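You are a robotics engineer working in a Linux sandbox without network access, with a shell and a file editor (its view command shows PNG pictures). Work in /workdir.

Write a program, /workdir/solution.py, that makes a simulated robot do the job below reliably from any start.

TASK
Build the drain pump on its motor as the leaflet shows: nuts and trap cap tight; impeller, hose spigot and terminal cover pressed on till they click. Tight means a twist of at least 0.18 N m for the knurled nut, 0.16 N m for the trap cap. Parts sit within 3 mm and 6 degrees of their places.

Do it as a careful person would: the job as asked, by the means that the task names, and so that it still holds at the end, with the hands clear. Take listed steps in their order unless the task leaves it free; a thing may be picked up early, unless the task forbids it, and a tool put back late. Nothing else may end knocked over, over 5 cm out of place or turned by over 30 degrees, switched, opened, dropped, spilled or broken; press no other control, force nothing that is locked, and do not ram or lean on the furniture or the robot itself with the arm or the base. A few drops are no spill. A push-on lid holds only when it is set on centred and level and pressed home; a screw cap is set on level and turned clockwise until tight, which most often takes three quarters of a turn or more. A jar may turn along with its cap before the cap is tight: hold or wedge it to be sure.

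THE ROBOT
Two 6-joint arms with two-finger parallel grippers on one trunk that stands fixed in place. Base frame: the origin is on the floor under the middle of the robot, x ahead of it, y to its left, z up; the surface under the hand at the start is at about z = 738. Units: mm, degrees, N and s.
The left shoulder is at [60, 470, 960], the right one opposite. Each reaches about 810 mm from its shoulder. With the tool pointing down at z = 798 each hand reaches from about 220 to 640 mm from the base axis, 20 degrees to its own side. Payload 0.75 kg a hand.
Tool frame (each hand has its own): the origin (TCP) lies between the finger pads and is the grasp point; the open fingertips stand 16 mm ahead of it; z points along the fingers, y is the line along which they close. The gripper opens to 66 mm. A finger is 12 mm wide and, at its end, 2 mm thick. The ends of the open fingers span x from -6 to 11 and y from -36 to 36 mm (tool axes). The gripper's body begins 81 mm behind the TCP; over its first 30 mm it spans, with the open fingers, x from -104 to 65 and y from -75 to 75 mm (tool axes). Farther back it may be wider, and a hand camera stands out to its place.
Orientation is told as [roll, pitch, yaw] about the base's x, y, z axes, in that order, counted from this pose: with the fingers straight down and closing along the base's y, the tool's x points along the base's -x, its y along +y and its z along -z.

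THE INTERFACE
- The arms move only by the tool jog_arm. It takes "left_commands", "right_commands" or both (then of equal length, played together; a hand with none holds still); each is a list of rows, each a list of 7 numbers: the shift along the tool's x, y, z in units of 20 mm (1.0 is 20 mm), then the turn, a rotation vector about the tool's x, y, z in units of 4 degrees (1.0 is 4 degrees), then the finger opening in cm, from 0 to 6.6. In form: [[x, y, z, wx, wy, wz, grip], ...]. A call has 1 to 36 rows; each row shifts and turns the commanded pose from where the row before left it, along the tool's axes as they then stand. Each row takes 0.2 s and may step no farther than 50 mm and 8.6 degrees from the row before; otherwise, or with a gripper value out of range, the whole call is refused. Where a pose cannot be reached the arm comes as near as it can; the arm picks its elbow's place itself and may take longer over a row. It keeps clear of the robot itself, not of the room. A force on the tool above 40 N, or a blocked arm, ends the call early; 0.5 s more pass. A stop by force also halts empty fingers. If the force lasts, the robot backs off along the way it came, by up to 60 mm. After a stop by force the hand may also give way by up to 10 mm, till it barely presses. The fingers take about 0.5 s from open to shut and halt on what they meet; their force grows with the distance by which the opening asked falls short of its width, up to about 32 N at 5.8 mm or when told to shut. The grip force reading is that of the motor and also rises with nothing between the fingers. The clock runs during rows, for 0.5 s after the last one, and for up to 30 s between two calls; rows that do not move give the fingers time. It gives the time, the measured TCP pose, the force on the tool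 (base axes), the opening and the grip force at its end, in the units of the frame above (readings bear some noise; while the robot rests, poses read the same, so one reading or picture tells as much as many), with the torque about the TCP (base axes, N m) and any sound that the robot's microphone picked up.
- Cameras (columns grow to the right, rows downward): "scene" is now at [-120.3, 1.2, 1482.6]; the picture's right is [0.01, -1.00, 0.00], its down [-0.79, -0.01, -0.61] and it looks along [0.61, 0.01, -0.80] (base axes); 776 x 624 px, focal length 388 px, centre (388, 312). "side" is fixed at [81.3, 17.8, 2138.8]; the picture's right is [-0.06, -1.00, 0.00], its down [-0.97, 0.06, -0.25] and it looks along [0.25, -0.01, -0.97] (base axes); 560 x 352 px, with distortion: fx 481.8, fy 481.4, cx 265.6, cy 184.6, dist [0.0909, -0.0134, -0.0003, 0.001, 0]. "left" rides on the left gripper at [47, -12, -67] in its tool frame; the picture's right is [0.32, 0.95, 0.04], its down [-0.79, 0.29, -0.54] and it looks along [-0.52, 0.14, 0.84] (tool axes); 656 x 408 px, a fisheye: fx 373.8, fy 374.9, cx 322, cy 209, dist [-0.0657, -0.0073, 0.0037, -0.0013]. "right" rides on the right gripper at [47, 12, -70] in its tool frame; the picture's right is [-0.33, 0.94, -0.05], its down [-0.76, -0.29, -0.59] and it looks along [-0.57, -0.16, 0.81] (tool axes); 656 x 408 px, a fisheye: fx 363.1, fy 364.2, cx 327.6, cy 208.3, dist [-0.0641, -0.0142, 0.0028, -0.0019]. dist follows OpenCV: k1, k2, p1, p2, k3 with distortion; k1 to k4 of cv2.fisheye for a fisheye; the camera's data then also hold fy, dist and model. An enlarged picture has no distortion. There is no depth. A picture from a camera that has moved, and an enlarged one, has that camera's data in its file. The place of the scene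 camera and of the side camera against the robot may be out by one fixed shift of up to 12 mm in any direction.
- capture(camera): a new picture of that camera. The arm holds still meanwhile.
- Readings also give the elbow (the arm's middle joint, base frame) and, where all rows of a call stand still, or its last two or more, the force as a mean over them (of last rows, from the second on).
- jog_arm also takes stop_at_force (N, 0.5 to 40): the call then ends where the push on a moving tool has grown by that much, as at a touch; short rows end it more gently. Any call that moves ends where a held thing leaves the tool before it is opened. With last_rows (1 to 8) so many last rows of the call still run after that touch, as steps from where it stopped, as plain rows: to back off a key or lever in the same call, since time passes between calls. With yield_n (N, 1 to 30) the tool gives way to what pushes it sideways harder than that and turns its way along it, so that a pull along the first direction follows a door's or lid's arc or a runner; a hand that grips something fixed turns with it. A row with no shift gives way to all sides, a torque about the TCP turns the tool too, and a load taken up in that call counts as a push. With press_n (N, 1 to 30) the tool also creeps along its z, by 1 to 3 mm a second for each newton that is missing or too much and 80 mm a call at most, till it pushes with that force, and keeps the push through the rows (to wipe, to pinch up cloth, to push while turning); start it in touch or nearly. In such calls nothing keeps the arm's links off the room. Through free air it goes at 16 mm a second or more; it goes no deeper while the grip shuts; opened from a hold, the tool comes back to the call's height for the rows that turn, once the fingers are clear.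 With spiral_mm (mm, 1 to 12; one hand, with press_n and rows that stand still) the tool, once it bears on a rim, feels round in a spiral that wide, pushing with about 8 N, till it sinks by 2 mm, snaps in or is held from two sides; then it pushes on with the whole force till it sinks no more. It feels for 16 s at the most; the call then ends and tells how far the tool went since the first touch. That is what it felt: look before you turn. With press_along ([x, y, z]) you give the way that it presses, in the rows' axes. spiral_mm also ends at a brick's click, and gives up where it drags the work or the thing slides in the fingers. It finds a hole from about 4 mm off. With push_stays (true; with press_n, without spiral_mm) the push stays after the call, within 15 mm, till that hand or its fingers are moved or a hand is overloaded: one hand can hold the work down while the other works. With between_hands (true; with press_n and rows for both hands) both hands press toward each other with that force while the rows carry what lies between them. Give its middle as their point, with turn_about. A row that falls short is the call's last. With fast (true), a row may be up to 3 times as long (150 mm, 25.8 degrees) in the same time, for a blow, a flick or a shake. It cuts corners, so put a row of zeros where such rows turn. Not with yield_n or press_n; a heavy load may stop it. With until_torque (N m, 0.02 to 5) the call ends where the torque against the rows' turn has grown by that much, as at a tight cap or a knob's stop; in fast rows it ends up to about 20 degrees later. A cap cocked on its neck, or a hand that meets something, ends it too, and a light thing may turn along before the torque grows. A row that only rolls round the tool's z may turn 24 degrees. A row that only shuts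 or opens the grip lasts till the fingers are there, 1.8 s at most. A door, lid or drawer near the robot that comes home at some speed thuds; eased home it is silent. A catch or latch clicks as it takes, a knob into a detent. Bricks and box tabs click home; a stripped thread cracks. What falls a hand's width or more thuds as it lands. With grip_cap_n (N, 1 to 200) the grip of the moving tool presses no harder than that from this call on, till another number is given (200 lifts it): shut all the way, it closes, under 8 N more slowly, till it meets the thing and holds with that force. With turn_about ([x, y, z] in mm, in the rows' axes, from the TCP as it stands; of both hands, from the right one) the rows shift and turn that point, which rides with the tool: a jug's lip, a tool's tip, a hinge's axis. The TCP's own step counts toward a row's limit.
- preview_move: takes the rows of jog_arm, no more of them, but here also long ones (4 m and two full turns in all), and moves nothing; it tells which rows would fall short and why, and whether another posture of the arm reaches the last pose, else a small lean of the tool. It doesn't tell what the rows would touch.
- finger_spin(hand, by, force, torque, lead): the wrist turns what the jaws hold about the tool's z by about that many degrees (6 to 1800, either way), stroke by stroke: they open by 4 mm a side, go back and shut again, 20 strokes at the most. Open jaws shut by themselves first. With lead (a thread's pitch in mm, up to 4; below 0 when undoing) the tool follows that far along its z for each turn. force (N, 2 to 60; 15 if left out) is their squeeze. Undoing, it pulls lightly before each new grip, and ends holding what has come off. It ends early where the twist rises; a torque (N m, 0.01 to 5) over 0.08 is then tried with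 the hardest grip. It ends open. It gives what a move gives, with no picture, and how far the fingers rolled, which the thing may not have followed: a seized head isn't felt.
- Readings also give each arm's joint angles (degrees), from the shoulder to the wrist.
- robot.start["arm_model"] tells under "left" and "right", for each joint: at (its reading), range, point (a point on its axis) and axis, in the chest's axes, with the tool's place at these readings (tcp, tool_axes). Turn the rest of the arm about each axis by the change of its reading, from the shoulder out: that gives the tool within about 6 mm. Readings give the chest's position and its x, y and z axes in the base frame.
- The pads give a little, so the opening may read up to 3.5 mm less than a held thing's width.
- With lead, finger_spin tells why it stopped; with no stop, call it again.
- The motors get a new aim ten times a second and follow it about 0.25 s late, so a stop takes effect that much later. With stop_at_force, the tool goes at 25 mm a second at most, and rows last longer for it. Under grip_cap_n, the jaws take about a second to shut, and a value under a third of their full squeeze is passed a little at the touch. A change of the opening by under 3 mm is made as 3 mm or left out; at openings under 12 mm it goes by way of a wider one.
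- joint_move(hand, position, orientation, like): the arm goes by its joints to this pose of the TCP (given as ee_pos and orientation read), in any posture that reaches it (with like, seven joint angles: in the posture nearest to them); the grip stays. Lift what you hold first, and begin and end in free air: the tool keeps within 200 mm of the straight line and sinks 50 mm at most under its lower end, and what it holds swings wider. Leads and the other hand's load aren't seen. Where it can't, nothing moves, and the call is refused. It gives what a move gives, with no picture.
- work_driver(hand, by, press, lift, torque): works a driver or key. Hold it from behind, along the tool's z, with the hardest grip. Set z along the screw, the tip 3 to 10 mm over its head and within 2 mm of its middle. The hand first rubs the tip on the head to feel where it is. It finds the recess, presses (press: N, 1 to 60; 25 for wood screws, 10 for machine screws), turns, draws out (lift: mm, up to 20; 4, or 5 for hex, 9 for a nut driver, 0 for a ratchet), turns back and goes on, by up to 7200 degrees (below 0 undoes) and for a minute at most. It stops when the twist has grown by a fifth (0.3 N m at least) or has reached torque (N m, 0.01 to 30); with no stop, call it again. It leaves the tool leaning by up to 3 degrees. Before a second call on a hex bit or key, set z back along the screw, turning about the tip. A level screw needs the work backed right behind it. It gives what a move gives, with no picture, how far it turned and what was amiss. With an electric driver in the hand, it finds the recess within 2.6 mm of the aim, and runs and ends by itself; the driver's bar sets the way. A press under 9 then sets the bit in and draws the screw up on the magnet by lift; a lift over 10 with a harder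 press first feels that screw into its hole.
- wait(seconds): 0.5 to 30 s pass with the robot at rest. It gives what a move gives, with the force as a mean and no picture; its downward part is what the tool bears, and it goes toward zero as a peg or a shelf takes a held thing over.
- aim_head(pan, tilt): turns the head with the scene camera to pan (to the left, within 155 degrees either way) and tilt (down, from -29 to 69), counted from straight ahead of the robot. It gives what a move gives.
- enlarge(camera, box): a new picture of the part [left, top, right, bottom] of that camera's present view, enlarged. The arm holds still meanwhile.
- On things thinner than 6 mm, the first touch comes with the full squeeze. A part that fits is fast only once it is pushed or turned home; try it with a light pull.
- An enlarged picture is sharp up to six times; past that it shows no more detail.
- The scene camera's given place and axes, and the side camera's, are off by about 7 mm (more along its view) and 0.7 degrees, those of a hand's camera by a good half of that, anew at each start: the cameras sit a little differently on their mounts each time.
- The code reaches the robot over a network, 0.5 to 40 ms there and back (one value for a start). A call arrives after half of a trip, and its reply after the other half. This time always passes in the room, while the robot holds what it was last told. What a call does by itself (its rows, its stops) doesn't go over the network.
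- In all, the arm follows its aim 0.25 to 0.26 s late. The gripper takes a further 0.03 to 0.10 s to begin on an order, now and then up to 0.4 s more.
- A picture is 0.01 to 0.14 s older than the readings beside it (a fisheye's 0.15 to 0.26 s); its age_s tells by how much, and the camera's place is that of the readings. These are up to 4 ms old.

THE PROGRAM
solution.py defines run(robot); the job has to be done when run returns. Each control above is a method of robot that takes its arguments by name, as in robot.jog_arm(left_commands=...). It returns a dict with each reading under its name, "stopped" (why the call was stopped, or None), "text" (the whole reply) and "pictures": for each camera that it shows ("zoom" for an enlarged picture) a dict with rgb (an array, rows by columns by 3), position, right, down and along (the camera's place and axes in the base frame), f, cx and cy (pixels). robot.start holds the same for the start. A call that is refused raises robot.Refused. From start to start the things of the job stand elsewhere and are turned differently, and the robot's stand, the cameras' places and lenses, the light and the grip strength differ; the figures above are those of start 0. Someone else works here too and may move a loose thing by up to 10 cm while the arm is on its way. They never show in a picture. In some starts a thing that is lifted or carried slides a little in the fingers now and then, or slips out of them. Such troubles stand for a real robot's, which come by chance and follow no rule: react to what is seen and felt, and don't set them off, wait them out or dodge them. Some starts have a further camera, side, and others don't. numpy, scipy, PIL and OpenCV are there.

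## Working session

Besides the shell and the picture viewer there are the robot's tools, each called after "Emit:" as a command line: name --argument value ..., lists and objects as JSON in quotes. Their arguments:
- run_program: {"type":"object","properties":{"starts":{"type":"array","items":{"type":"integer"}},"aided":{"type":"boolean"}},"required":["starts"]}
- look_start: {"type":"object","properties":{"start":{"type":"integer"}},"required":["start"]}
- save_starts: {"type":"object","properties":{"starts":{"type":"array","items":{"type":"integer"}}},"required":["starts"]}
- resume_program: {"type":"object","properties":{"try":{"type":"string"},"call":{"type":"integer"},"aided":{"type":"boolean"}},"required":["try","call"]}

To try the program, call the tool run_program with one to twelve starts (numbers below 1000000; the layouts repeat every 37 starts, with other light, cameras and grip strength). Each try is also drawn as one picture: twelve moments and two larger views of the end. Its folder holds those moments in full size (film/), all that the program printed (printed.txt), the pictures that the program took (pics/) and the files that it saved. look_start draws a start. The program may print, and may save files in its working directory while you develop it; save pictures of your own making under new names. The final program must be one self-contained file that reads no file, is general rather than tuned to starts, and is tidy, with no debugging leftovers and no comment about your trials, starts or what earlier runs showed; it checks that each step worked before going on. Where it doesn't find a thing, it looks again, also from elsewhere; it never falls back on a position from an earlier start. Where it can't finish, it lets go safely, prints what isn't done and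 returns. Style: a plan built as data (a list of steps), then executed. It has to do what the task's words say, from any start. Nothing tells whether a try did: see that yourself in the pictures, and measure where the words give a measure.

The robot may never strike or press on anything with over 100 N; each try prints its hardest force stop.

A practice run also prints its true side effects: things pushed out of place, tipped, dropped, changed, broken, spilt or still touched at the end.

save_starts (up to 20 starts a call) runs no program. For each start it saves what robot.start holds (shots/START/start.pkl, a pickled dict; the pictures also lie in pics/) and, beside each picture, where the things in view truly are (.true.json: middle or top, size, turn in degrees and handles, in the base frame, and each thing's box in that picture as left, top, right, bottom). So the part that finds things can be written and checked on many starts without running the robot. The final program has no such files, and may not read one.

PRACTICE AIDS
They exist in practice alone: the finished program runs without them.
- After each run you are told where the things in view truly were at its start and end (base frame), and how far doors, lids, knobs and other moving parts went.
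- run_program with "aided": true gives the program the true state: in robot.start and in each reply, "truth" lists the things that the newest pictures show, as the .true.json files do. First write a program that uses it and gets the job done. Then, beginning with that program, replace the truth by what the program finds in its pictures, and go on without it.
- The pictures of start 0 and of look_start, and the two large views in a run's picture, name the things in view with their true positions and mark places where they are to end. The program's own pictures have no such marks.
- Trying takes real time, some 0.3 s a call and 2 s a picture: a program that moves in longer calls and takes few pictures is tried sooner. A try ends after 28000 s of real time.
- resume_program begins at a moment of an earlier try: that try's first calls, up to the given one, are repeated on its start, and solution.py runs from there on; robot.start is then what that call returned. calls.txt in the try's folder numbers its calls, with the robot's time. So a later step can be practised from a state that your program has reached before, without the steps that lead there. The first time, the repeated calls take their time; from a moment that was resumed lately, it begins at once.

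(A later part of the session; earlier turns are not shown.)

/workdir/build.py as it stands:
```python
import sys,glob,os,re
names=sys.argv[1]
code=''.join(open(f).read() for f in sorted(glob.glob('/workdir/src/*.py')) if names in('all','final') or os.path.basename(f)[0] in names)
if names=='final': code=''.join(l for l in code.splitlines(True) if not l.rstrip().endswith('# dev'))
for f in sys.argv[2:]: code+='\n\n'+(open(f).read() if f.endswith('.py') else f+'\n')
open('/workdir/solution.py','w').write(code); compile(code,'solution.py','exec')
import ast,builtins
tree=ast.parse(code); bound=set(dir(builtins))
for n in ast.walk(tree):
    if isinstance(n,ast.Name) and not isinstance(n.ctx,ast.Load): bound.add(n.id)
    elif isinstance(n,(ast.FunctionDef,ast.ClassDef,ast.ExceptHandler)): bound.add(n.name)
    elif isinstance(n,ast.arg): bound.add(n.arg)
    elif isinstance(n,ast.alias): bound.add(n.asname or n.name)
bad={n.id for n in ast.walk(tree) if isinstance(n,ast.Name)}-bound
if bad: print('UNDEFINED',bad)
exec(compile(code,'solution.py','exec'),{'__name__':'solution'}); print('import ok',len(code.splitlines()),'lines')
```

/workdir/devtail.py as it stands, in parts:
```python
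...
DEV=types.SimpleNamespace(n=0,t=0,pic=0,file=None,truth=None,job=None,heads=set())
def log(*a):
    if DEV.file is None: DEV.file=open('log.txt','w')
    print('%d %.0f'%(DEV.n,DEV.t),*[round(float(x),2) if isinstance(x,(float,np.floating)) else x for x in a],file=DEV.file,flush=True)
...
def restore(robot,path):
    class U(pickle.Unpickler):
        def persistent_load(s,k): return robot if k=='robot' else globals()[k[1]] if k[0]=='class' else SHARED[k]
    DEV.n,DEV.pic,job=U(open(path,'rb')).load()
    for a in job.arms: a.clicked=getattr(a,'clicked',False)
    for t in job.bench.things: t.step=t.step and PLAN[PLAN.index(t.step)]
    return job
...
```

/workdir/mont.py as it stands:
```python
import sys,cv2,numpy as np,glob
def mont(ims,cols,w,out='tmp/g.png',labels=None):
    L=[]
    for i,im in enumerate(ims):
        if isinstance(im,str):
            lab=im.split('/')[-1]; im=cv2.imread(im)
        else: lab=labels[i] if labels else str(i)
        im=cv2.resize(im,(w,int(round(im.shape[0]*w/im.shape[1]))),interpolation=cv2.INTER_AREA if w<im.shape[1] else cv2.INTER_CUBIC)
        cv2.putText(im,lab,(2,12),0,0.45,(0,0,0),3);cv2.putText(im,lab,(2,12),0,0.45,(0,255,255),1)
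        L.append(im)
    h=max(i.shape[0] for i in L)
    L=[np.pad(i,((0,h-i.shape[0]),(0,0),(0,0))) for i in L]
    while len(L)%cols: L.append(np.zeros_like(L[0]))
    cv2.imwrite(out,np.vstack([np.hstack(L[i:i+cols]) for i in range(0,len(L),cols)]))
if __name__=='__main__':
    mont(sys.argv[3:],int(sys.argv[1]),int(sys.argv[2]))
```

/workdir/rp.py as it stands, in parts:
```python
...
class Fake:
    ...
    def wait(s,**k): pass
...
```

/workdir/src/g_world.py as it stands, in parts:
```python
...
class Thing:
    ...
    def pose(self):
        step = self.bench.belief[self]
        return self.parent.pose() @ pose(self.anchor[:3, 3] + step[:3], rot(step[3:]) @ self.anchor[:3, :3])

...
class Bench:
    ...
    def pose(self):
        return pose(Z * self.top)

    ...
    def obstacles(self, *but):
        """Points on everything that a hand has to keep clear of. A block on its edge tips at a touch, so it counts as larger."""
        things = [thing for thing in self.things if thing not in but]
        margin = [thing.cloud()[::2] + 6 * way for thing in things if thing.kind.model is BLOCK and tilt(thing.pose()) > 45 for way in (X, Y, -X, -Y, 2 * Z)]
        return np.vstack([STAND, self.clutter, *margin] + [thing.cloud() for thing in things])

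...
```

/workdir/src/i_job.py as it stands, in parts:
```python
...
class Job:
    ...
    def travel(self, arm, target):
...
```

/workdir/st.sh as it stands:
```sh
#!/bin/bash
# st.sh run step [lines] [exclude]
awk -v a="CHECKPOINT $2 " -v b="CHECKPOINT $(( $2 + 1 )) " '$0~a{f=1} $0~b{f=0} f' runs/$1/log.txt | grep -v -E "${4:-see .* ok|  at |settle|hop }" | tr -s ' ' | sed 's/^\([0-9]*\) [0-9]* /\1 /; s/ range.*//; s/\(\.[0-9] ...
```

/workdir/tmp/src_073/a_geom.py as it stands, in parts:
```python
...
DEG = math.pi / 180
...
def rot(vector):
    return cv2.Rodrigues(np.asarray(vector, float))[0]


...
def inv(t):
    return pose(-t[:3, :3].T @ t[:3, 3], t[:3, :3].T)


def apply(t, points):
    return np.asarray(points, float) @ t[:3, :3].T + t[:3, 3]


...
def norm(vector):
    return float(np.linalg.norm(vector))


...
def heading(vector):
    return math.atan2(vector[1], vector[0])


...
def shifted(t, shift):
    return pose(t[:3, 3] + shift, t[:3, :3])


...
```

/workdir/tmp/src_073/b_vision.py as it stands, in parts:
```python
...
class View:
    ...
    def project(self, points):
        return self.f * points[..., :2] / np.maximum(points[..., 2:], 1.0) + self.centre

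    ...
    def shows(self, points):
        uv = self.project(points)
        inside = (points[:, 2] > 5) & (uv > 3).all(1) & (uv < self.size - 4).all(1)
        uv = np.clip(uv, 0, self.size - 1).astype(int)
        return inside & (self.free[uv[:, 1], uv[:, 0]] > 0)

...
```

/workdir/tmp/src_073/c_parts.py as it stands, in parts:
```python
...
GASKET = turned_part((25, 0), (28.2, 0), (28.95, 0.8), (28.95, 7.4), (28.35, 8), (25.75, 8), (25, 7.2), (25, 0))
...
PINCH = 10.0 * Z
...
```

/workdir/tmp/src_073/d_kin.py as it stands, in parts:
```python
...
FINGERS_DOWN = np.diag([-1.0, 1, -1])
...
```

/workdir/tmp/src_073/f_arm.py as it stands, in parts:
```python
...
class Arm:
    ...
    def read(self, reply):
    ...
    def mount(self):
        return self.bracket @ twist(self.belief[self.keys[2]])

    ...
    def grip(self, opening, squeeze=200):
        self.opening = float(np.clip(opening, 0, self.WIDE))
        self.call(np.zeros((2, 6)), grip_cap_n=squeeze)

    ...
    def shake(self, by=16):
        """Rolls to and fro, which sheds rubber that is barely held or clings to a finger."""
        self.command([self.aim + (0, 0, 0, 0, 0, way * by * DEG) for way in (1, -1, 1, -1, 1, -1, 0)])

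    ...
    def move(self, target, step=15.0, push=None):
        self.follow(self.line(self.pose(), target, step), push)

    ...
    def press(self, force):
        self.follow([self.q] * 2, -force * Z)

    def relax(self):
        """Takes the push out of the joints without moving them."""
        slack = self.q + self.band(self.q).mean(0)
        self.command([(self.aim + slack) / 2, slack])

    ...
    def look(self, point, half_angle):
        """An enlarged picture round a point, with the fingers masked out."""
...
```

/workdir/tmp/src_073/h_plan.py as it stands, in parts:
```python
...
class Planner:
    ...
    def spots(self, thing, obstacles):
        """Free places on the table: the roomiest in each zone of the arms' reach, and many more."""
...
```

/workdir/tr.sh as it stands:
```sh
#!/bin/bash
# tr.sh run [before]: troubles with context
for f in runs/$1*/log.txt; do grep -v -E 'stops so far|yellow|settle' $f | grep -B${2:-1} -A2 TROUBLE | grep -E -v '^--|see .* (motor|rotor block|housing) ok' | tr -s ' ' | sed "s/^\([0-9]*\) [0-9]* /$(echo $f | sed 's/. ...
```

Emit:
run_program --starts '[78,88,89,90,91,92,93]' --aided true

```text
start 78: the program ran to its end; ended at 1545 s after 1110 calls; force stops 0; side effects: none; picture: runs/080_start78/film.png
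truly, at the start (base frame, mm): pump motor middle [415.0, 23.0, 790.0], turned -109.0 degrees; magnet rotor middle [285.0, 290.0, 765.0], turned 141.0 degrees; shaft seal middle [418.0, 421.0, 740.0]; gasket ring middle [306.0, 370.0, 737.0]; pump housing middle [507.0, 201.0, 770.0], turned 134.0 degrees; check valve middle [403.0, -171.0, 746.0], turned 7.0 degrees; coin strainer middle [439.0, -333.0, 753.0], turned 174.0 degrees; impeller middle [246.0, -410.0, 744.0], turned 88.0 degrees; knurled nut middle [558.0, -93.0, 741.0], turned 8.0 degrees; knurled nut middle [403.0, -130.0, 741.0], turned -134.0 degrees; knurled nut middle [261.0, -64.0, 741.0], turned 26.0 degrees; hose spigot middle [312.0, -171.0, 749.0], turned 126.0 degrees; trap cap middle [340.0, -365.0, 747.0], turned -89.0 degrees; terminal cover middle [625.0, 315.0, 743.0], turned 73.0 degrees; rotor block middle [359.0, 214.0, 743.0], turned -128.0 degrees; leaflet middle [746.0, 54.0, 857.0], turned -107.0 degrees
truly, at the end (base frame, mm): pump motor middle [355.0, -80.0, 790.0], turned -120.0 degrees; magnet rotor middle [366.0, -86.0, 780.0], turned 163.0 degrees; shaft seal middle [365.0, -84.0, 790.0]; gasket ring middle [366.0, -85.0, 790.0]; pump housing middle [374.0, -98.0, 823.0], turned -119.0 degrees; check valve middle [364.0, -147.0, 836.0], turned 8.0 degrees; coin strainer middle [366.0, -87.0, 853.0], turned -110.0 degrees; impeller middle [366.0, -86.0, 813.0], turned -168.0 degrees; knurled nut middle [360.0, -27.0, 841.0], turned -109.0 degrees; knurled nut middle [417.0, -115.0, 841.0], turned 133.0 degrees; knurled nut middle [312.0, -111.0, 841.0], turned -146.0 degrees; hose spigot middle [364.0, -147.0, 849.0], turned 14.0 degrees; trap cap middle [366.0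, -87.0, 863.0], turned 97.0 degrees; terminal cover middle [304.0, -51.0, 788.0], turned 61.0 degrees; rotor block middle [359.0, 214.0, 743.0], turned -128.0 degrees
The pump is built.

start 88: the program ran to its end; ended at 1564 s after 1148 calls; force stops 0; side effects: none; picture: runs/080_start88/film.png
truly, at the start (base frame, mm): pump motor middle [420.0, -35.0, 800.0], turned -88.0 degrees; magnet rotor middle [278.0, -124.0, 774.0], turned -99.0 degrees; shaft seal middle [218.0, -337.0, 750.0]; gasket ring middle [526.0, 90.0, 746.0]; pump housing middle [553.0, 269.0, 780.0], turned 105.0 degrees; check valve middle [432.0, -241.0, 755.0], turned -170.0 degrees; coin strainer middle [383.0, -216.0, 762.0], turned -147.0 degrees; impeller middle [424.0, 239.0, 753.0], turned -172.0 degrees; knurled nut middle [255.0, -223.0, 750.0], turned -44.0 degrees; knurled nut middle [320.0, -206.0, 750.0], turned -143.0 degrees; knurled nut middle [402.0, 128.0, 750.0], turned 140.0 degrees; hose spigot middle [562.0, -36.0, 759.0], turned 114.0 degrees; trap cap middle [431.0, -332.0, 757.0], turned 174.0 degrees; terminal cover middle [393.0, -268.0, 752.0], turned -137.0 degrees; rotor block middle [350.0, 194.0, 752.0], turned -85.0 degrees; leaflet middle [693.0, -119.0, 866.0], turned -96.0 degrees
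truly, at the end (base frame, mm): pump motor middle [375.0, -114.0, 800.0], turned -104.0 degrees; magnet rotor middle [387.0, -117.0, 790.0], turned -70.0 degrees; shaft seal middle [387.0, -115.0, 800.0]; gasket ring middle [388.0, -117.0, 800.0]; pump housing middle [400.0, -126.0, 834.0], turned -104.0 degrees; check valve middle [403.0, -177.0, 847.0], turned -170.0 degrees; coin strainer middle [389.0, -117.0, 864.0], turned -132.0 degrees; impeller middle [387.0, -117.0, 823.0], turned 30.0 degrees; knurled nut middle [446.0, -131.0, 852.0], turned -116.0 degrees; knurled nut middle [342.0, -156.0, 852.0], turned -73.0 degrees; knurled nut middle [366.0, -60.0, 852.0], turned 53.0 degrees; hose spigot middle [404.0, -177.0, 860.0], turned -57.0 degrees; trap cap middle [389.0, -117.0, 875.0], turned -28.0 degrees; terminal cover middle [317.0, -99.0, 798.0], turned 76.0 degrees; rotor block middle [350.0, 194.0, 752.0], turned -85.0 degrees
The pump is built.

start 89: the program ran to its end; ended at 1638 s after 1218 calls; force stops 0; side effects: none; picture: runs/080_start89/film.png
truly, at the start (base frame, mm): pump motor middle [496.0, 18.0, 796.0], turned -102.0 degrees; magnet rotor middle [545.0, 297.0, 771.0], turned -55.0 degrees; shaft seal middle [597.0, 310.0, 746.0]; gasket ring middle [406.0, 414.0, 743.0]; pump housing middle [537.0, 180.0, 777.0], turned -3.0 degrees; check valve middle [633.0, 455.0, 752.0], turned -113.0 degrees; coin strainer middle [559.0, -337.0, 759.0], turned 8.0 degrees; impeller middle [352.0, -271.0, 750.0], turned -163.0 degrees; knurled nut middle [562.0, -203.0, 747.0], turned -135.0 degrees; knurled nut middle [338.0, 33.0, 747.0], turned -20.0 degrees; knurled nut middle [630.0, -135.0, 747.0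], turned 47.0 degrees; hose spigot middle [352.0, -142.0, 755.0], turned 160.0 degrees; trap cap middle [701.0, -347.0, 753.0], turned 165.0 degrees; terminal cover middle [447.0, -318.0, 749.0], turned 66.0 degrees; rotor block middle [420.0, 239.0, 769.0], turned 37.0 degrees
truly, at the end (base frame, mm): pump motor middle [409.0, -106.0, 796.0], turned -118.0 degrees; magnet rotor middle [421.0, -112.0, 787.0], turned -169.0 degrees; shaft seal middle [420.0, -113.0, 796.0]; gasket ring middle [420.0, -112.0, 797.0]; pump housing middle [428.0, -123.0, 831.0], turned -118.0 degrees; check valve middle [420.0, -174.0, 844.0], turned -98.0 degrees; coin strainer middle [420.0, -112.0, 861.0], turned 99.0 degrees; impeller middle [421.0, -112.0, 820.0], turned -163.0 degrees; knurled nut middle [367.0, -139.0, 849.0], turned 26.0 degrees; knurled nut middle [473.0, -140.0, 849.0], turned -38.0 degrees; knurled nut middle [413.0, -52.0, 849.0], turned -57.0 degrees; hose spigot middle [420.0, -174.0, 857.0], turned -31.0 degrees; trap cap middle [420.0, -112.0, 871.0], turned -47.0 degrees; terminal cover middle [357.0, -78.0, 795.0], turned 61.0 degrees; rotor block middle [420.0, 239.0, 769.0], turned 37.0 degrees
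Trouble: the left arm was stopped in row 7 (left hand): the held thing left the tool; the commanded pose is now the measured one.
The pump is built.

start 90: the program ran to its end; ended at 1759 s after 1270 calls; force stops 0; side effects: none; picture: runs/080_start90/film.png
truly, at the start (base frame, mm): pump motor middle [550.0, 45.0, 794.0], turned 129.0 degrees; magnet rotor middle [362.0, 377.0, 770.0], turned 168.0 degrees; shaft seal middle [639.0, -260.0, 748.0]; gasket ring middle [519.0, 178.0, 744.0]; pump housing middle [678.0, 262.0, 776.0], turned 143.0 degrees; check valve middle [418.0, -292.0, 753.0], turned 126.0 degrees; coin strainer middle [369.0, -146.0, 759.0], turned -68.0 degrees; impeller middle [445.0, 373.0, 751.0], turned 52.0 degrees; knurled nut middle [376.0, -40.0, 748.0], turned 163.0 degrees; knurled nut middle [345.0, 278.0, 748.0], turned 140.0 degrees; knurled nut middle [562.0, -224.0, 748.0], turned -55.0 degrees; hose spigot middle [670.0, -121.0, 756.0], turned 156.0 degrees; trap cap middle [482.0, -187.0, 754.0], turned -116.0 degrees; terminal cover middle [576.0, -140.0, 750.0], turned 177.0 degrees; rotor block middle [433.0, 235.0, 750.0], turned -68.0 degrees
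truly, at the end (base frame, mm): pump motor middle [407.0, -137.0, 794.0], turned 168.0 degrees; magnet rotor middle [405.0, -149.0, 785.0], turned 71.0 degrees; shaft seal middle [405.0, -147.0, 794.0]; gasket ring middle [406.0, -148.0, 794.0]; pump housing middle [398.0, -159.0, 826.0], turned 169.0 degrees; check valve middle [350.0, -165.0, 838.0], turned 174.0 degrees; coin strainer middle [406.0, -148.0, 854.0], turned -124.0 degrees; impeller middle [405.0, -149.0, 816.0], turned 39.0 degrees; knurled nut middle [367.0, -108.0, 843.0], turned 1.0 degrees; knurled nut middle [456.0, -126.0, 843.0], turned -122.0 degrees; knurled nut middle [394.0, -203.0, 843.0], turned -152.0 degrees; hose spigot middle [350.0, -165.0, 850.0], turned 14.0 degrees; trap cap middle [405.0, -148.0, 864.0], turned -108.0 degrees; terminal cover middle [418.0, -83.0, 793.0], turned -12.0 degrees; rotor block middle [433.0, 235.0, 750.0], turned -68.0 degrees
Trouble: the impeller is not where it was.
The pump is built.

start 91: the program ran to its end; ended at 1200 s after 894 calls; force stops 0; side effects: none; picture: runs/080_start91/film.png
truly, at the start (base frame, mm): pump motor middle [297.0, 35.0, 808.0], turned 173.0 degrees; magnet rotor middle [524.0, 355.0, 782.0], turned 84.0 degrees; shaft seal middle [433.0, -96.0, 757.0]; gasket ring middle [337.0, 461.0, 753.0]; pump housing middle [409.0, 236.0, 788.0], turned -98.0 degrees; check valve middle [440.0, -10.0, 763.0], turned -73.0 degrees; coin strainer middle [252.0, -145.0, 770.0], turned 173.0 degrees; impeller middle [424.0, -330.0, 761.0], turned -103.0 degrees; knurled nut middle [307.0, 361.0, 758.0], turned -4.0 degrees; knurled nut middle [246.0, 462.0, 758.0], turned 44.0 degrees; knurled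 nut middle [231.0, -268.0, 758.0], turned 77.0 degrees; hose spigot middle [439.0, -212.0, 766.0], turned -125.0 degrees; trap cap middle [537.0, -256.0, 764.0], turned 62.0 degrees; terminal cover middle [559.0, -148.0, 760.0], turned -122.0 degrees; rotor block middle [285.0, 219.0, 780.0], turned 94.0 degrees; leaflet middle [716.0, 52.0, 892.0], turned -87.0 degrees
truly, at the end (base frame, mm): pump motor middle [294.0, 35.0, 808.0], turned 172.0 degrees; magnet rotor middle [293.0, 22.0, 798.0], turned 16.0 degrees; shaft seal middle [292.0, 24.0, 809.0]; gasket ring middle [293.0, 23.0, 808.0]; pump housing middle [285.0, 10.0, 844.0], turned 172.0 degrees; check valve middle [233.0, 1.0, 857.0], turned -147.0 degrees; coin strainer middle [293.0, 23.0, 874.0], turned -166.0 degrees; impeller middle [293.0, 22.0, 832.0], turned -53.0 degrees; knurled nut middle [284.0, -39.0, 862.0], turned -49.0 degrees; knurled nut middle [347.0, 50.0, 862.0], turned 153.0 degrees; knurled nut middle [248.0, 64.0, 862.0], turned 127.0 degrees; hose spigot middle [234.0, 1.0, 870.0], turned -72.0 degrees; trap cap middle [293.0, 23.0, 885.0], turned -161.0 degrees; terminal cover middle [303.0, 95.0, 807.0], turned 172.0 degrees; rotor block middle [285.0, 219.0, 780.0], turned 94.0 degrees
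The pump is built.

start 92: the program ran to its end; ended at 1514 s after 1101 calls; force stops 0; side effects: none; picture: runs/080_start92/film.png
truly, at the start (base frame, mm): pump motor middle [431.0, -33.0, 793.0], turned -89.0 degrees; magnet rotor middle [380.0, 342.0, 769.0], turned 158.0 degrees; shaft seal middle [612.0, -37.0, 746.0]; gasket ring middle [593.0, 290.0, 742.0]; pump housing middle [494.0, 205.0, 774.0], turned 90.0 degrees; check valve middle [439.0, -216.0, 751.0], turned 169.0 degrees; coin strainer middle [289.0, -86.0, 758.0], turned 88.0 degrees; impeller middle [359.0, 273.0, 749.0], turned -64.0 degrees; knurled nut middle [368.0, -164.0, 746.0], turned -23.0 degrees; knurled nut middle [524.0, 82.0, 746.0], turned 16.0 degrees; knurled nut middle [475.0, -197.0, 746.0], turned -35.0 degrees; hose spigot middle [298.0, 357.0, 754.0], turned 151.0 degrees; trap cap middle [486.0, -326.0, 752.0], turned 78.0 degrees; terminal cover middle [391.0, -256.0, 748.0], turned -116.0 degrees; rotor block middle [386.0, 164.0, 767.0], turned -141.0 degrees
truly, at the end (base frame, mm): pump motor middle [378.0, -125.0, 793.0], turned -109.0 degrees; magnet rotor middle [389.0, -130.0, 784.0], turned 40.0 degrees; shaft seal middle [389.0, -131.0, 793.0]; gasket ring middle [389.0, -130.0, 793.0]; pump housing middle [399.0, -139.0, 825.0], turned -109.0 degrees; check valve middle [398.0, -188.0, 838.0], turned 153.0 degrees; coin strainer middle [390.0, -130.0, 854.0], turned 70.0 degrees; impeller middle [389.0, -130.0, 815.0], turned 29.0 degrees; knurled nut middle [443.0, -148.0, 842.0], turned 134.0 degrees; knurled nut middle [374.0, -75.0, 842.0], turned -120.0 degrees; knurled nut middle [344.0, -162.0, 842.0], turned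 137.0 degrees; hose spigot middle [398.0, -188.0, 850.0], turned 36.0 degrees; trap cap middle [390.0, -130.0, 864.0], turned -75.0 degrees; terminal cover middle [326.0, -107.0, 792.0], turned 71.0 degrees
Trouble: the right arm was stopped in row 2 (right hand): the held thing left the tool; the commanded pose is now the measured one.
The pump is built.

start 93: the program ran to its end; ended at 1370 s after 987 calls; force stops 0; side effects: dp gasket is still touched; picture: runs/080_start93/film.png
truly, at the start (base frame, mm): pump motor middle [560.0, 68.0, 784.0], turned 44.0 degrees; magnet rotor middle [351.0, -122.0, 761.0], turned 150.0 degrees; shaft seal middle [416.0, -233.0, 738.0]; gasket ring middle [400.0, 375.0, 734.0]; pump housing middle [652.0, 287.0, 766.0], turned 53.0 degrees; check valve middle [321.0, -388.0, 743.0], turned -172.0 degrees; coin strainer middle [633.0, -419.0, 749.0], turned -57.0 degrees; impeller middle [449.0, 498.0, 741.0], turned 126.0 degrees; knurled nut middle [412.0, -22.0, 738.0], turned -128.0 degrees; knurled nut middle [356.0, -290.0, 738.0], turned -99.0 degrees; knurled nut middle [513.0, -211.0, 738.0], turned -50.0 degrees; hose spigot middle [535.0, -148.0, 746.0], turned 67.0 degrees; trap cap middle [511.0, 443.0, 744.0], turned -89.0 degrees; terminal cover middle [460.0, -203.0, 740.0], turned 161.0 degrees; rotor block middle [428.0, 196.0, 759.0], turned -120.0 degrees
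truly, at the end (base frame, mm): pump motor middle [391.0, -106.0, 784.0], turned 40.0 degrees; magnet rotor middle [384.0, -97.0, 775.0], turned -167.0 degrees; shaft seal middle [384.0, -96.0, 784.0]; gasket ring middle [272.0, -442.0, 1059.0]; pump housing middle [652.0, 287.0, 766.0], turned 53.0 degrees; check valve middle [321.0, -388.0, 743.0], turned -172.0 degrees; coin strainer middle [633.0, -419.0, 749.0], turned -57.0 degrees; impeller middle [384.0, -97.0, 806.0], turned 79.0 degrees; knurled nut middle [410.0, -408.0, 738.0], turned 158.0 degrees; knurled nut middle [356.0, -290.0, 738.0], turned -99.0 degrees; knurled nut middle [513.0, -211.0, 738.0], turned -50.0 degrees; hose spigot middle [380.0, -489.0, 746.0], turned 134.0 degrees; trap cap middle [511.0, 443.0, 744.0], turned -89.0 degrees; terminal cover middle [516.0, -397.0, 740.0], turned 180.0 degrees
Trouble: the gasket ring does not show on its seat.
Trouble: the gasket ring does not show on its seat.
Trouble: the gasket ring does not show on its seat.
Trouble: the gasket ring does not show on its seat.
Trouble: the gasket ring does not show on its seat.
Trouble: the gasket ring does not show on its seat.
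Trouble: the gasket ring does not show on its seat.
Giving up: too many attempts have failed.
Not fitted: gasket ring, housing, knurled nut, knurled nut, knurled nut, check valve, hose spigot, coin strainer, trap cap, terminal cover
```

```bash
cd /workdir; ./st.sh 080_start93 3 60 'see .* (motor|housing|rotor block) ok|  at |settle|hop |among|yellow'; ./tr.sh 080_start89 2 8; ./tr.sh 080_start92 2 8
```

```text
340 CHECKPOINT 3 call 340
340 take gasket ring left 0 15 (7, 4, 3, 1.8, 0, 27)
346 see 48 gasket ring ok 0.7 476 [-0.1 0.1 1.6 -0.2 0. 0. ]
354 down [0.7 0.6 0.1]
355 width 2.7 3.7 1.6
357 width 2.7 3.7 2.4
359 width 2.7 3.7 2.1
361 width 2.7 3.7 3.3
367 see 49 gasket ring ok 0.7 361 [-0.8 2. -2.1 4.7 -3. -0. ]
367 held [ 2.5 -23.5 18.5] [ 3.1 -4.3 -57.0]
367 hangs [0.8 3.4 1.7]
371 taken 0 0.87
374 see 50 gasket ring ok 0.7 367 [-0. 0. -0.2 0. 0.2 -0.1]
374 held [ 2.6 -23.4 18.7 ] [ 2.9 -4.3 -57.0]
380 take gasket ring right 15 30 (7, 4, 3, 1.8, 0, 27)
386 see 51 gasket ring ok 0.7 494 [-0.3 -1.1 1.4 -0.7 -0.9 0.1]
394 down [-0.7 0.0 -2.1]
395 width 2.7 3.7 3.2
397 width 1.9 3.7 0.2
401 see 52 gasket ring ok 0.5 289 [ 13.1 -10.3 -2.7 1.8 -6. 0.1]
401 held [-1.7 16.5 19.7] [ -9.5 -1.9 -56.4]
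401 hangs [-7.8 -8.6 0.8]
405 take gasket ring right 28 345 (7, 4, 3, 1.8, 0, 27)
409 see 53 gasket ring ok 0.7 518 [ 0.9 4.3 2.1 0.5 -0. 0.1]
424 down [-2.8 -0.6 -2.2]
425 width 2.3 3.7 0.2
429 see 54 gasket ring ok 0.6 342 [ 2.1 -4.3 1.4 -5.9 -0.9 -0. ]
429 held [ 7.3 21.4 17.9] [-25.5 6.2 -50.8]
429 hangs [-2.1 -4.1 -0.7]
433 taken 0 0.95
436 see 55 gasket ring ok 0.7 365 [ 1.4 2. -1.3 1.4 -5.1 -0.2]
436 held [ 7.3 22.3 18.7] [-21.9 5.4 -52.6]
442 take gasket ring right 0 0 (7, 4, 3, 1.8, 0, 27)
446 see 56 gasket ring ok 0.7 465 [ 1.5 0.7 -0.4 0.2 -3. -0.1]
450 down [0.2 0.3 0.3]
451 width 2.3 3.7 2.3
455 see 57 gasket ring ok 0.7 368 [-0.5 -2.2 -2.5 -3.5 -3.1 0. ]
455 held [ 3.3 23.3 18.5] [ 3.0 3.3 -57.1]
455 hangs [ 0.6 -1.3 1.9]
459 see 58 gasket ring ok 0.6 369 [ 0.3 -0.2 0.1 0.7 0.7 0.1]
459 held [ 3.1 23.1 18.4] [ 2.4 3.0 -57.1]
459 hangs [ 0.4 -1.4 1.7]
462 see 59 gasket ring ok 0.6 370 [ 0.1 -0.1 -0. 0.1 0. 0. ]
462 held [ 3.1 23.1 18.4] [ 2.4 2.9 -57.1]
466 lowered [ 0.1 -0.4 7.0] -0.42
472 see 60 impeller ok 0.6 270 [-0.6 -1.2 -0.2 0.2 -0.1 24.3]
472 see 60 gasket ring NO 0.1 555 [ 2.3 0.4 1.6 -0. -0.3 -0. ]
472 see 60 gasket ring NO 0.4 357 [ 2.7 17.8 13.9 4.2 1.3 0. ]
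472 seated False [-0.0 0.0 35. ] 0.17
476 see 61 impeller ok 0.5 206 [-1.2 -1.2 0.6 -0.4 -0.3 24.4]
476 see 61 gasket ring NO 0.1 637 [ -7.5 -2.8 -16.8 -0.7 2. -0. ]
476 see 61 gasket ring NO 0.2 464 [ 2.5 -5.8 -2.7 -8.6 -8. -0. ]
476 seated False [0.5 0.7 7.0] 14.95
486 see 62 trap cap ok 0.8 101 [ 1.1 0.9 -1.2 0.7 -0.2 0. ]
486 see 62 terminal cover ok 0.6 75 [-0.6 -0.2 0.6 -0.1 3.2 0.9]
486 see 62 coin strainer ok 0.7 88 [ 3.2 -1.7 -3.3 0.3 0.5 0. ]
486 see 62 hose spigot ok 0.6 74 [-1.9 1.8 0. 0.1 0.1 -0. ]
486 see 62 knurled nut ok 0.8 62 [ 0.2 -0. 0.3 -0.4 -1.2 -0. ]
486 see 62 knurled nut ok 0.8 58 [ 0.2 0.1 -0.1 -0. -0.5 -0. ]
486 see 62 knurled nut ok 0.7 58 [ 0.4 0. -0.3 0.3 -0.6 0. ]
89: 153 width 11.9 13.05 13.3
89: 154 ! jog_arm {'stopped': 'stopped in row 7 (left hand): the held thing left the tool; the commanded pose is now the measured 
89: 154 TROUBLE the left arm was stopped in row 7 (left hand): the held thing left the tool; the commanded pose is now the measure
89: 155 MOVED magnet rotor [546.0, 297.0, 773.0] tilt 1 by 19.65
92: 294 down [-0.27 -0.04 0.3 ]
92: 295 ! jog_arm {'stopped': 'stopped in row 2 (right hand): the held thing left the tool; the commanded pose is now the measured
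92: 295 TROUBLE the right arm was stopped in row 2 (right hand): the held thing left the tool; the commanded pose is now the measu
```

```bash
cd /workdir && python mont.py 3 420 runs/080_start93/v/0{59,60,61}.jpg $(ls runs/080_start93/pics/*zoom*.png | awk -F/ '{split($NF,a,"_"); if (a[1]+0>=486 && a[1]+0<=520) print}' | tail -3); ls runs/080_start93/pics | grep png | sed -n 60,90p | tr '\n' ' '; ls runs/080_start93/film
```

```text
234_zoom.png 235_zoom.png 236_zoom.png 237_zoom.png 238_zoom.png 239_zoom.png 244_zoom.png 256_scene.png 257_zoom.png 258_zoom.png 259_zoom.png 260_zoom.png 261_zoom.png 262_zoom.png 267_zoom.png 275_zoom.png 278_zoom.png 286_zoom.png 291_zoom.png 295_zoom.png 303_zoom.png 306_zoom.png 317_zoom.png 322_zoom.png 328_zoom.png 338_zoom.png 341_zoom.png 352_zoom.png 361_zoom.png 364_zoom.png 377_zoom.png 00_0s.png
01_77s.png
02_133s.png
03_256s.png
04_381s.png
05_658s.png
06_784s.png
07_919s.png
08_1016s.png
09_1180s.png
10_1275s.png
11_1370s.png
```

View /workdir/tmp/g.png

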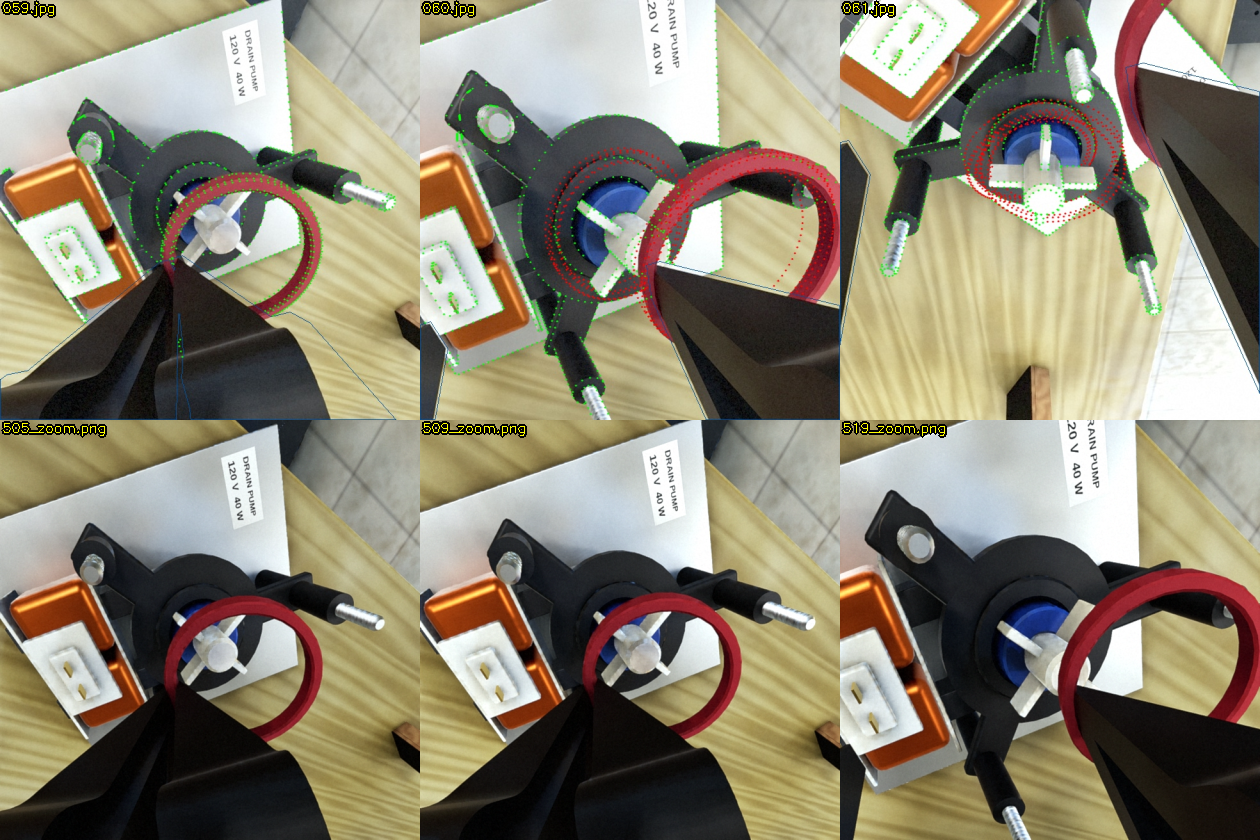

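```bash
cd /workdir && grep -n -A14 'def only_red\|def yellow' src/b_vision.py; cat src/h_plan.py; sed -n 1,40p src/a_geom.py | grep -n 'PINCH\|FINGERS_DOWN'; grep -n 'TROUBLE' runs/080_start93/log.txt | head -2; sed -n 474,481p runs/080_start93/calls.txt | cut -c1-120
```

```text
102:    def only_red(self, f):
103-        """A coarser copy with this focal length, in which all that is not red is plain."""
104-        size = np.round(self.size * f / self.f).astype(int)
105-        k, rgb = size[0] / self.size[0], cv2.resize(self.rgb, size, interpolation=cv2.INTER_AREA)
106-        red = np.clip((np.log(rgb + 8.0) @ (1, -1.3, 0.3) - 0.38) / 0.3, 0, 1)[..., None]
107-        (cx, cy), (right, down, along, position) = k * (self.centre + 0.5), self.told[:3].T
108-        copy = View(dict(rgb=red * rgb + (1 - red) * (20, 110, 110), f=k * self.f, cx=cx, cy=cy, right=right, down=down, along=along, position=position))
109-        copy.free = cv2.resize(self.free, size)
110-        return copy
111-
112-    def project(self, points):
113-        return self.f * points[..., :2] / np.maximum(points[..., 2:], 1.0) + self.centre
114-
115-    def ray(self, pixels):
116-        flat = (np.asarray(pixels, float) - self.centre) / self.f
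--
125:    def yellow(self, points):
126-        """The share of these points that appear on yellow."""
127-        u, v = self.project(points[self.shows(points)]).astype(int).T
128-        r, g, b = np.log(self.rgb[v, u] + 8.0).T
129-        return np.sum((g - b > 0.45) & (r - g < 0.45)) / max(len(u), 1)
130-
131-    def distances(self):
132-        """For each edge direction, the distance in pixels to the nearest clear edge, at half size."""
133-        if self._distances is None:
134-            half = cv2.resize(self.tone, None, fx=0.5, fy=0.5, interpolation=cv2.INTER_AREA)
135-            gx, gy = cv2.Sobel(half, -1, 1, 0), cv2.Sobel(half, -1, 0, 1)
136-            best = (gx ** 2 + gy ** 2).argmax(2)[..., None]
137-            gx, gy = (np.take_along_axis(g, best, 2)[..., 0] for g in (gx, gy))
138-            edge = cv2.Canny((gx * 1000).astype(np.int16), (gy * 1000).astype(np.int16), 170, 330, L2gradient=True) > 0
139-            angle = np.arctan2(gy, gx) / math.pi * self.BINS


# ---------------------------------------------------------------- choosing holds and ways

Hold = namedtuple("Hold", "arm lean yaw grip")
Pull = namedtuple("Pull", "cost hold post stage goal swept in_the_way")
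YAWS = range(0, 360, 15)
UPRIGHT_REACH, POST_GRIP = 562, Grip(69, 13.8)
PLATE = np.array(list(itertools.product(np.linspace(-75, 75, 11), np.linspace(-105, 80, 13), [0])))
LEANS = (0, 15, 28, 34, 40, 46, 52)
CARRY_LEANS = (*LEANS, 62, 75, 90, 105, 118, 128, 134, 140, 146, 160, 180, -40, -90, -140)


class Planner:
    def __init__(self, bench, arms):
        self.bench, self.arms, self.tried = bench, arms, []

    def grasp(self, hold):
        """The tool's pose in the frame of the part that it holds."""
        grip, side, scale = hold.grip, hold.arm.sign, self.bench.scale
        axes = rot(-X * side * grip.cant * DEG) @ rot(-Y * hold.lean * DEG) @ FINGERS_DOWN
        pinch = pose((0, side * grip.aside * scale, (grip.height - 6) * scale + 6), axes)
        return upright((0, 0, 0), hold.yaw * DEG) @ pinch @ pose(-PINCH - grip.ahead * X)

    def width(self, kind, hold):
        return self.bench.scale * (36 if kind.model is COVER and 45 < hold.yaw % 180 < 135 else hold.grip.width)

    def effort(self, arm, tool, opening, obstacles):
        """How awkward this pose is for the arm; infinite where it is out of reach or blocked."""
        wrist = tool[:3, 3] - HAND_LENGTH * tool[:3, 2] - arm.shoulder
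        span = max(norm(wrist), norm(wrist + 30 * Z))
        if tool[2, 2] > -0.5 or abs(tool[2, 1]) > 0.55 or not 150 < span < 594:
            return math.inf
        q = inverse(tool, arm.shoulder) - arm.zeros()
        if (q < JOINT_LOW + JOINT_MARGIN).any() or (q > JOINT_HIGH - JOINT_MARGIN).any() or q[4] < 15 * DEG or abs(q[3]) > 110 * DEG:
            return math.inf
        room = min(hand_room(apply(inv(tool), obstacles), opening), apply(tool, HAND_CORNERS)[:, 2].min() - self.bench.top)
        if tool[0, 3] < 340:
            # The robot keeps its hands off its own stand by its readings, not by their true place.
            room = min(room, hand_room(apply(inv(forward(q, arm.shoulder)), STAND), Arm.WIDE) - 8)
        if room < 1.5 or apply(tool, 14 * Z)[2] - abs(tool[2, 1]) * opening / 2 < self.bench.top + 1:
            return math.inf
        return 30 / room + max(0, span - 560) / 25 + (q[5] / 2) ** 4 + 3 * (1 + tool[2, 2]) + 6 * abs(tool[2, 1]) + 0.15 / q[4] ** 2

    def holds(self, kind, where, grip, leans, obstacles, yaws=None):
        """All ways of holding a part at this pose, with their efforts."""
        obstacles = obstacles[np.hypot(*(obstacles - where[:3, 3])[:, :2].T) < 260]
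        yaws = yaws or (YAWS[::6] if kind.model is COVER else YAWS)
        options = {}
        arms = [arm for arm in self.arms if norm((where[:3, 3] - arm.shoulder)[:2]) < 790]
        leans = [lean for lean in leans if abs(abs(lean) - tilt(where)) < 60]
        for arm, lean, yaw in itertools.product(arms, leans, yaws):
            hold = Hold(arm, lean, yaw, grip)
            tool = where @ self.grasp(hold)
            effort = self.effort(arm, tool, min(self.width(kind, hold) + 8, Arm.WIDE), obstacles)
            if effort < math.inf:
                # A grip that has been tried before at this place did not get the part away.
                options[hold] = effort + sum((0.4 + 1.3 * tool[:3, 1] @ old[:3, 1]) ** 2 for old in self.tried if norm((tool - old)[:3, 3]) < 20)
        return options

    @staticmethod
    def matches(first, second, period=0):
        """(effort, hold, hold) for the best way of going from each first hold to a second one."""
        def key(hold):
            return hold.arm, hold.lean, hold.yaw % period if period else 0, round(hold.grip.cant / 90)

        best = {key(hold): hold for hold in sorted(second, key=second.get, reverse=True)}
        return [(effort + second[best[key(hold)]], hold, best[key(hold)]) for hold, effort in first.items() if key(hold) in best]

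    def spots(self, thing, obstacles):
        """Free places on the table: the roomiest in each zone of the arms' reach, and many more."""
        grid = self.bench.ground[(np.abs(self.bench.ground - (425, 0)) < (175, 500)).all(1)]
        room = cKDTree(obstacles[:, :2]).query(grid)[0] - max(thing.kind.model.radius, 22) * self.bench.scale
        for other in self.bench.things:
            if other is not thing:
                outline = cv2.convexHull(other.cloud()[:, :2].astype(np.float32))
                near = np.flatnonzero(np.hypot(*(grid - other.middle()[:2]).T) < other.kind.model.radius)
                room[[i for i in near if cv2.pointPolygonTest(outline, tuple(grid[i]), False) > 0]] = 0
        merit = np.minimum(room, 60) - 0.03 * np.hypot(*(grid - thing.middle()[:2]).T)
        far = [np.hypot(*(grid - arm.shoulder[:2]).T) for arm in self.arms]
        found = {}
        for (own, other), (near, reach) in itertools.product((far, far[::-1]), [(560, 560), (560, 650), (560, 700), (650, 650), (470, 2000)]):
            fits = np.flatnonzero((own < near) & (own > 330) & (other < reach) & (room > 14))
            if len(fits):
                found[fits[merit[fits].argmax()]] = True
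        more = []
        for i in np.argsort(np.maximum(*far) - 4 * np.minimum(room, 35)):
            if room[i] > 8 and len(more) < 45 and np.hypot(*(grid[more] - grid[i]).T).min(initial=99) > 40:
                more.append(i)
        return grid[list(found)], grid[more]

    def resting(self, thing, spot, axes):
        where = pose((*spot, 0), axes) @ pose(-Z * thing.kind.model.height / 2)
        return shifted(where, Z * (self.bench.top - thing.cloud(where)[:, 2].min()))

    def carry_holds(self, kind, where, obstacles):
        """All ways of holding a part at this pose to move it over the table."""
        holds = self.holds(kind, where, kind.waist, CARRY_LEANS, obstacles)
        if kind.model is COVER:
            askew = self.holds(kind, where, kind.waist, LEANS, obstacles, [*YAWS[1::6], *YAWS[5::6]])
            holds.update({hold: effort + 4.5 for hold, effort in askew.items()})
        if abs(tilt(where) - 90) < 10 and kind.model.height < 55 and not kind.model.lines:
            for cant in (-90, 90):
                ends = self.holds(kind, where, kind.waist._replace(height=kind.model.height / 2, width=kind.model.height, cant=cant), (0,), obstacles)
                holds.update({hold: effort + 6 for hold, effort in ends.items()})
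        return holds

    def first_hop(self, thing, remaining, keep_out=None):
        """The first of the fewest moves over the table after which the part stands well.
        remaining(pose) is the effort left from such a pose. Gives the hold, and the pose and hold to set it down."""
        kind, obstacles = thing.kind, self.bench.obstacles(thing)
        picks, period = self.carry_holds(kind, thing.pose(), obstacles), kind.period
        best, more = self.spots(thing, obstacles if keep_out is None else np.vstack([obstacles, keep_out]))
        standing = [rot(Z * yaw * DEG) for yaw in range(0, period or 1, 30)]
        lying = [rot(Z * yaw * DEG) @ rot(Y * 90 * DEG) for yaw in (45, 135, 225, 315) if tilt(thing.pose()) > 20]
        stops, efforts = [], []
        for spots, postures in ((best, standing), (more, standing), (best, lying)) if picks else ():
            for spot, axes in itertools.product(spots, postures):
                where = self.resting(thing, spot, axes)
                stops.append((where, {hold: effort for hold, effort in self.carry_holds(kind, where, obstacles).items() if effort < 8}))
                efforts.append(remaining(where) if tilt(axes) < 20 or keep_out is not None else math.inf)
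            for _ in range(3):
                onward = {}
                for (where, holds), rest in zip(stops, efforts):
                    for hold, effort in holds.items():
                        if effort + rest < onward.get(hold, (math.inf,))[0]:
                            onward[hold] = effort + rest, where
                totals = {hold: effort for hold, (effort, _) in onward.items()}
                efforts = [min([rest] + [8 + match[0] for match in self.matches(holds, totals, period)]) for (_, holds), rest in zip(stops, efforts)]
            ways = self.matches(picks, totals, period)
            if ways:
                _, pick, place = min(ways, key=lambda way: way[0])
                return pick, onward[place][1], place
        raise Trouble(f"no way to move the {kind.name}")

    def overhang(self, where):
        """How far the base plate stands out over the table's edge, with the motor at this pose."""
        return cKDTree(self.bench.ground).query(apply(where, PLATE * self.bench.scale)[:, :2])[0].max() - 42

    def shortfall(self, where, sites):
        """How far the worst of these sites lies beyond an upright hand's reach, with the motor at this pose."""
        def distance(arm, site):
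            out = (apply(where, np.array([*site, 0]) * self.bench.scale) - arm.shoulder)[:2]
            # The wrist cannot turn its camera straight outward, so the hand leans out over a cover on the far side.
            return norm(out) + spare * (site == AXIS) + 62 * (site == TERMINALS and unit(out) @ where[:2, 1] < -0.91)

        # As far as the table's edge allows, the axis keeps well inside, which leaves room to pass parts between the hands.
        spare = np.clip(24 - 4 * self.overhang(where), 0, 62)
        return max(min(distance(arm, site) for arm in self.arms) for site in set(sites)) - UPRIGHT_REACH

    def pull(self, sites):
        """The best way to draw the motor by a post toward a shoulder until these sites are within reach."""
        bench, motor, pulls = self.bench, self.bench.motor, []
        loose = [thing for thing in bench.things if thing.loose]
        fixed = bench.obstacles(*[thing for thing in loose if thing.kind.waist])
        for arm, stud in itertools.product(self.arms, STUDS):
            post, poses = pose(np.array([*stud, 0]) * bench.scale), [motor.pose()]
            foot = (poses[0] @ post)[:3, 3]
            way = unit((arm.shoulder - foot) * (1, 1, 0))
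            while len(poses) < 34 and self.shortfall(poses[-1], sites) > -8:
                balance = apply(poses[-1], -20 * Y)
                poses.append(shifted(turned(poses[-1], np.cross((poses[-1] @ post)[:3, 3] - balance, way) * 8e-4, balance), 10 * way))
            holds = self.holds(motor.kind, poses[0] @ post, POST_GRIP, LEANS, fixed[np.hypot(*(fixed - foot)[:, :2].T) > 8.5])
            efforts, stages = {}, {}
            for hold in (hold for hold in holds if hold.arm is arm and (foot - poses[0][:3, 3]) @ way > -47):
                # The post creeps out of fingers that close across the pull, so these draw it a short way only.
                tool = poses[0] @ post @ self.grasp(hold)
                across = abs(np.cross(way, tool[:3, 1])[2])
                count = sum(norm(rotvec(inv(poses[0]) @ where)) < 28 * DEG for where in poses[:16 if across < 0.55 else 7])
                stages[hold] = [shifted(tool, 10 * i * way) for i in range(count)]
                swung = motor.cloud(poses[count - 1])[np.hypot(*(MOTOR.cloud[:, :2] - stud).T) > 8.5]
                efforts[hold] = holds[hold] + 15 * across ** 2 + self.effort(arm, stages[hold][-1], 22, np.vstack([swung, bench.obstacles(*bench.things)]))
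            if min(efforts.values(), default=math.inf) < math.inf:
                hold, swept = min(efforts, key=efforts.get), np.vstack([apply(where, PLATE * bench.scale) for where in poses[::-2]])
                room = {thing: cKDTree(swept[:, :2]).query(thing.cloud()[:, :2])[0] for thing in loose}
                hands = [inv(tool) for tool in stages[hold][::-2]]
                ahead = [thing for thing in loose if (thing.middle() - motor.middle()) @ way > 0]
                in_the_way = [thing for thing in ahead if thing.kind.waist
                              and min(room[thing].min() - 18, *(hand_room(apply(hand, thing.cloud()), 40) - 10 for hand in hands)) < 0]
                rubbing = sum(np.mean(room[thing] < 12) ** 0.5 for thing in ahead if not thing.kind.waist)
                cost = (10 * len(poses) + 4 * efforts[hold] + 1.5 * norm(rotvec(inv(poses[0]) @ poses[-1])) / DEG + 0.25 * max(0, self.overhang(poses[-1]) + 8) ** 2
                        + sum(20 + 1.2 * thing.kind.model.radius for thing in in_the_way) + 1500 * rubbing)
                pulls.append(Pull(cost, hold, post, poses[len(stages[hold]) - 1], poses[-1], swept, in_the_way))
        if not pulls:
            raise Trouble("the motor is out of reach")
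        return min(pulls, key=lambda pull: pull.cost)

    def way(self, arm, target, load=None):
        """Joint readings up, across at a clear height and down to the target."""
        start, obstacles = arm.pose(), self.bench.obstacles(load)
        tree = cKDTree(obstacles)
        carried = apply(inv(start), load.cloud()[::3]) if load else np.array([PINCH])
        for height in self.bench.top + np.arange(70, 400, 30):
            up, over = arm.raised(start, height), arm.raised(target, height)
            rise, first, fall = arm.line(start, up), arm.line(over, over)[0], arm.line(over, target, 25.0)
            count = int(max(norm((over - up)[:3, 3]) / 36, np.abs(first - rise[-1]).max() / (7 * DEG))) + 1
            across = [rise[-1] + (first - rise[-1]) * i / count for i in range(count + 1)]
            if all(hand_room(apply(inv(tool), obstacles), arm.WIDE) > 24 and tree.query(apply(tool, carried), distance_upper_bound=26)[0].min() > 26
                   and apply(tool, carried)[:, 2].min() > self.bench.top + 35 for tool in map(arm.pose, across)):
                break
        return rise + across + fall
431:525 784 TROUBLE the gasket ring does not show on its seat
548:601 878 TROUBLE the gasket ring does not show on its seat
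474 718.0 s jog_arm
475 719.1 s wait
476 719.1 s enlarge
477 726.4 s jog_arm
478 727.4 s aim_head
479 728.4 s wait
480 728.4 s capture
481 728.5 s enlarge
```

```bash
cd /workdir && cat > exp23.py <<'E'
def redshare(arm,name):
    v=arm.look(apply(arm.pose(),PINCH),33); out=[]
    im=np.ascontiguousarray(v.rgb[:,:,::-1]).astype(np.uint8)
    for side in(-1,1):
        pts=apply(inv(arm.mount()),[(x,side*arm.width/2+y,14) for x in range(8,20,2) for y in range(-12,13,2)])
        u,w=v.project(pts[v.shows(pts)]).astype(int).T
        out.append(round(float(np.mean(np.log(v.rgb[w,u]+8.)@(1,-1.3,.3)>.6)),2))
        im[w,u]=(0,255,0)
    cv2.imwrite('x_%03d_%s.jpg'%(DEV.n,name),im)
    log('RED',name,out,[t['centre'] for t in DEV.truth if 'gasket' in t['name']],arm.pose()[:3,3])
    return out
def experiment(robot):
    job=restore(robot,'/workdir/runs/080_start93/cp/3.pkl'); DEV.n=477
    for a in job.arms: a.read(robot.wait(seconds=.5)); job.parked.add(a); a.opening=66
    th=[t for t in job.bench.things if t.kind.model is GASKET][0]; arm=job.arms[1]; b=job.bench
    b.things.remove(th)
    best,more=job.planner.spots(th,b.obstacles()); log(best)
    spot=np.r_[min(best,key=lambda p:norm(p-arm.shoulder[:2])),b.top]; log(spot)
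    arm.grip(14); r=redshare(arm,'park'); side=1 if r[1]>r[0] else -1
    base=pose(spot,rot(Z*heading(spot-arm.shoulder))@FINGERS_DOWN)
    def at(h,rx=0,ry=0,dy=0): return shifted(base,h*Z)@pose((0,dy,0),rot(np.array([rx,ry,0])*DEG))@pose((-3,-side*arm.width/2,-16))
    job.travel(arm,at(20)); redshare(arm,'down')
    for m in MODES:
        with contextlib.suppress(Trouble):
            if m=='shake': arm.shake(22)
            if m=='pry': arm.move(at(30,rx=-side*35)); arm.move(at(1.5,rx=-side*35),4.); arm.move(at(1.5,rx=-side*35,dy=side*15),4.)
            if m=='twist':
                for s in (1,-1): arm.move(at(25,ry=s*30)); arm.move(at(3,ry=s*30),4.)
            if m=='close': arm.grip(3); arm.grip(14)
            if m=='rub': arm.move(at(0),4.); arm.press(3); arm.shake(20); arm.relax(); arm.move(at(0,dy=side*15),4.)
        arm.move(at(20)); r=redshare(arm,m)
        if DEV.truth and [t['centre'][2] for t in DEV.truth if 'gasket' in t['name']][0]<b.top+6: break
E
python build.py all devtail.py exp23.py "MODES=['shake','close','rub','pry','twist']; run=guarded(spied(experiment))"
```

```text
import ok 2203 lines
```

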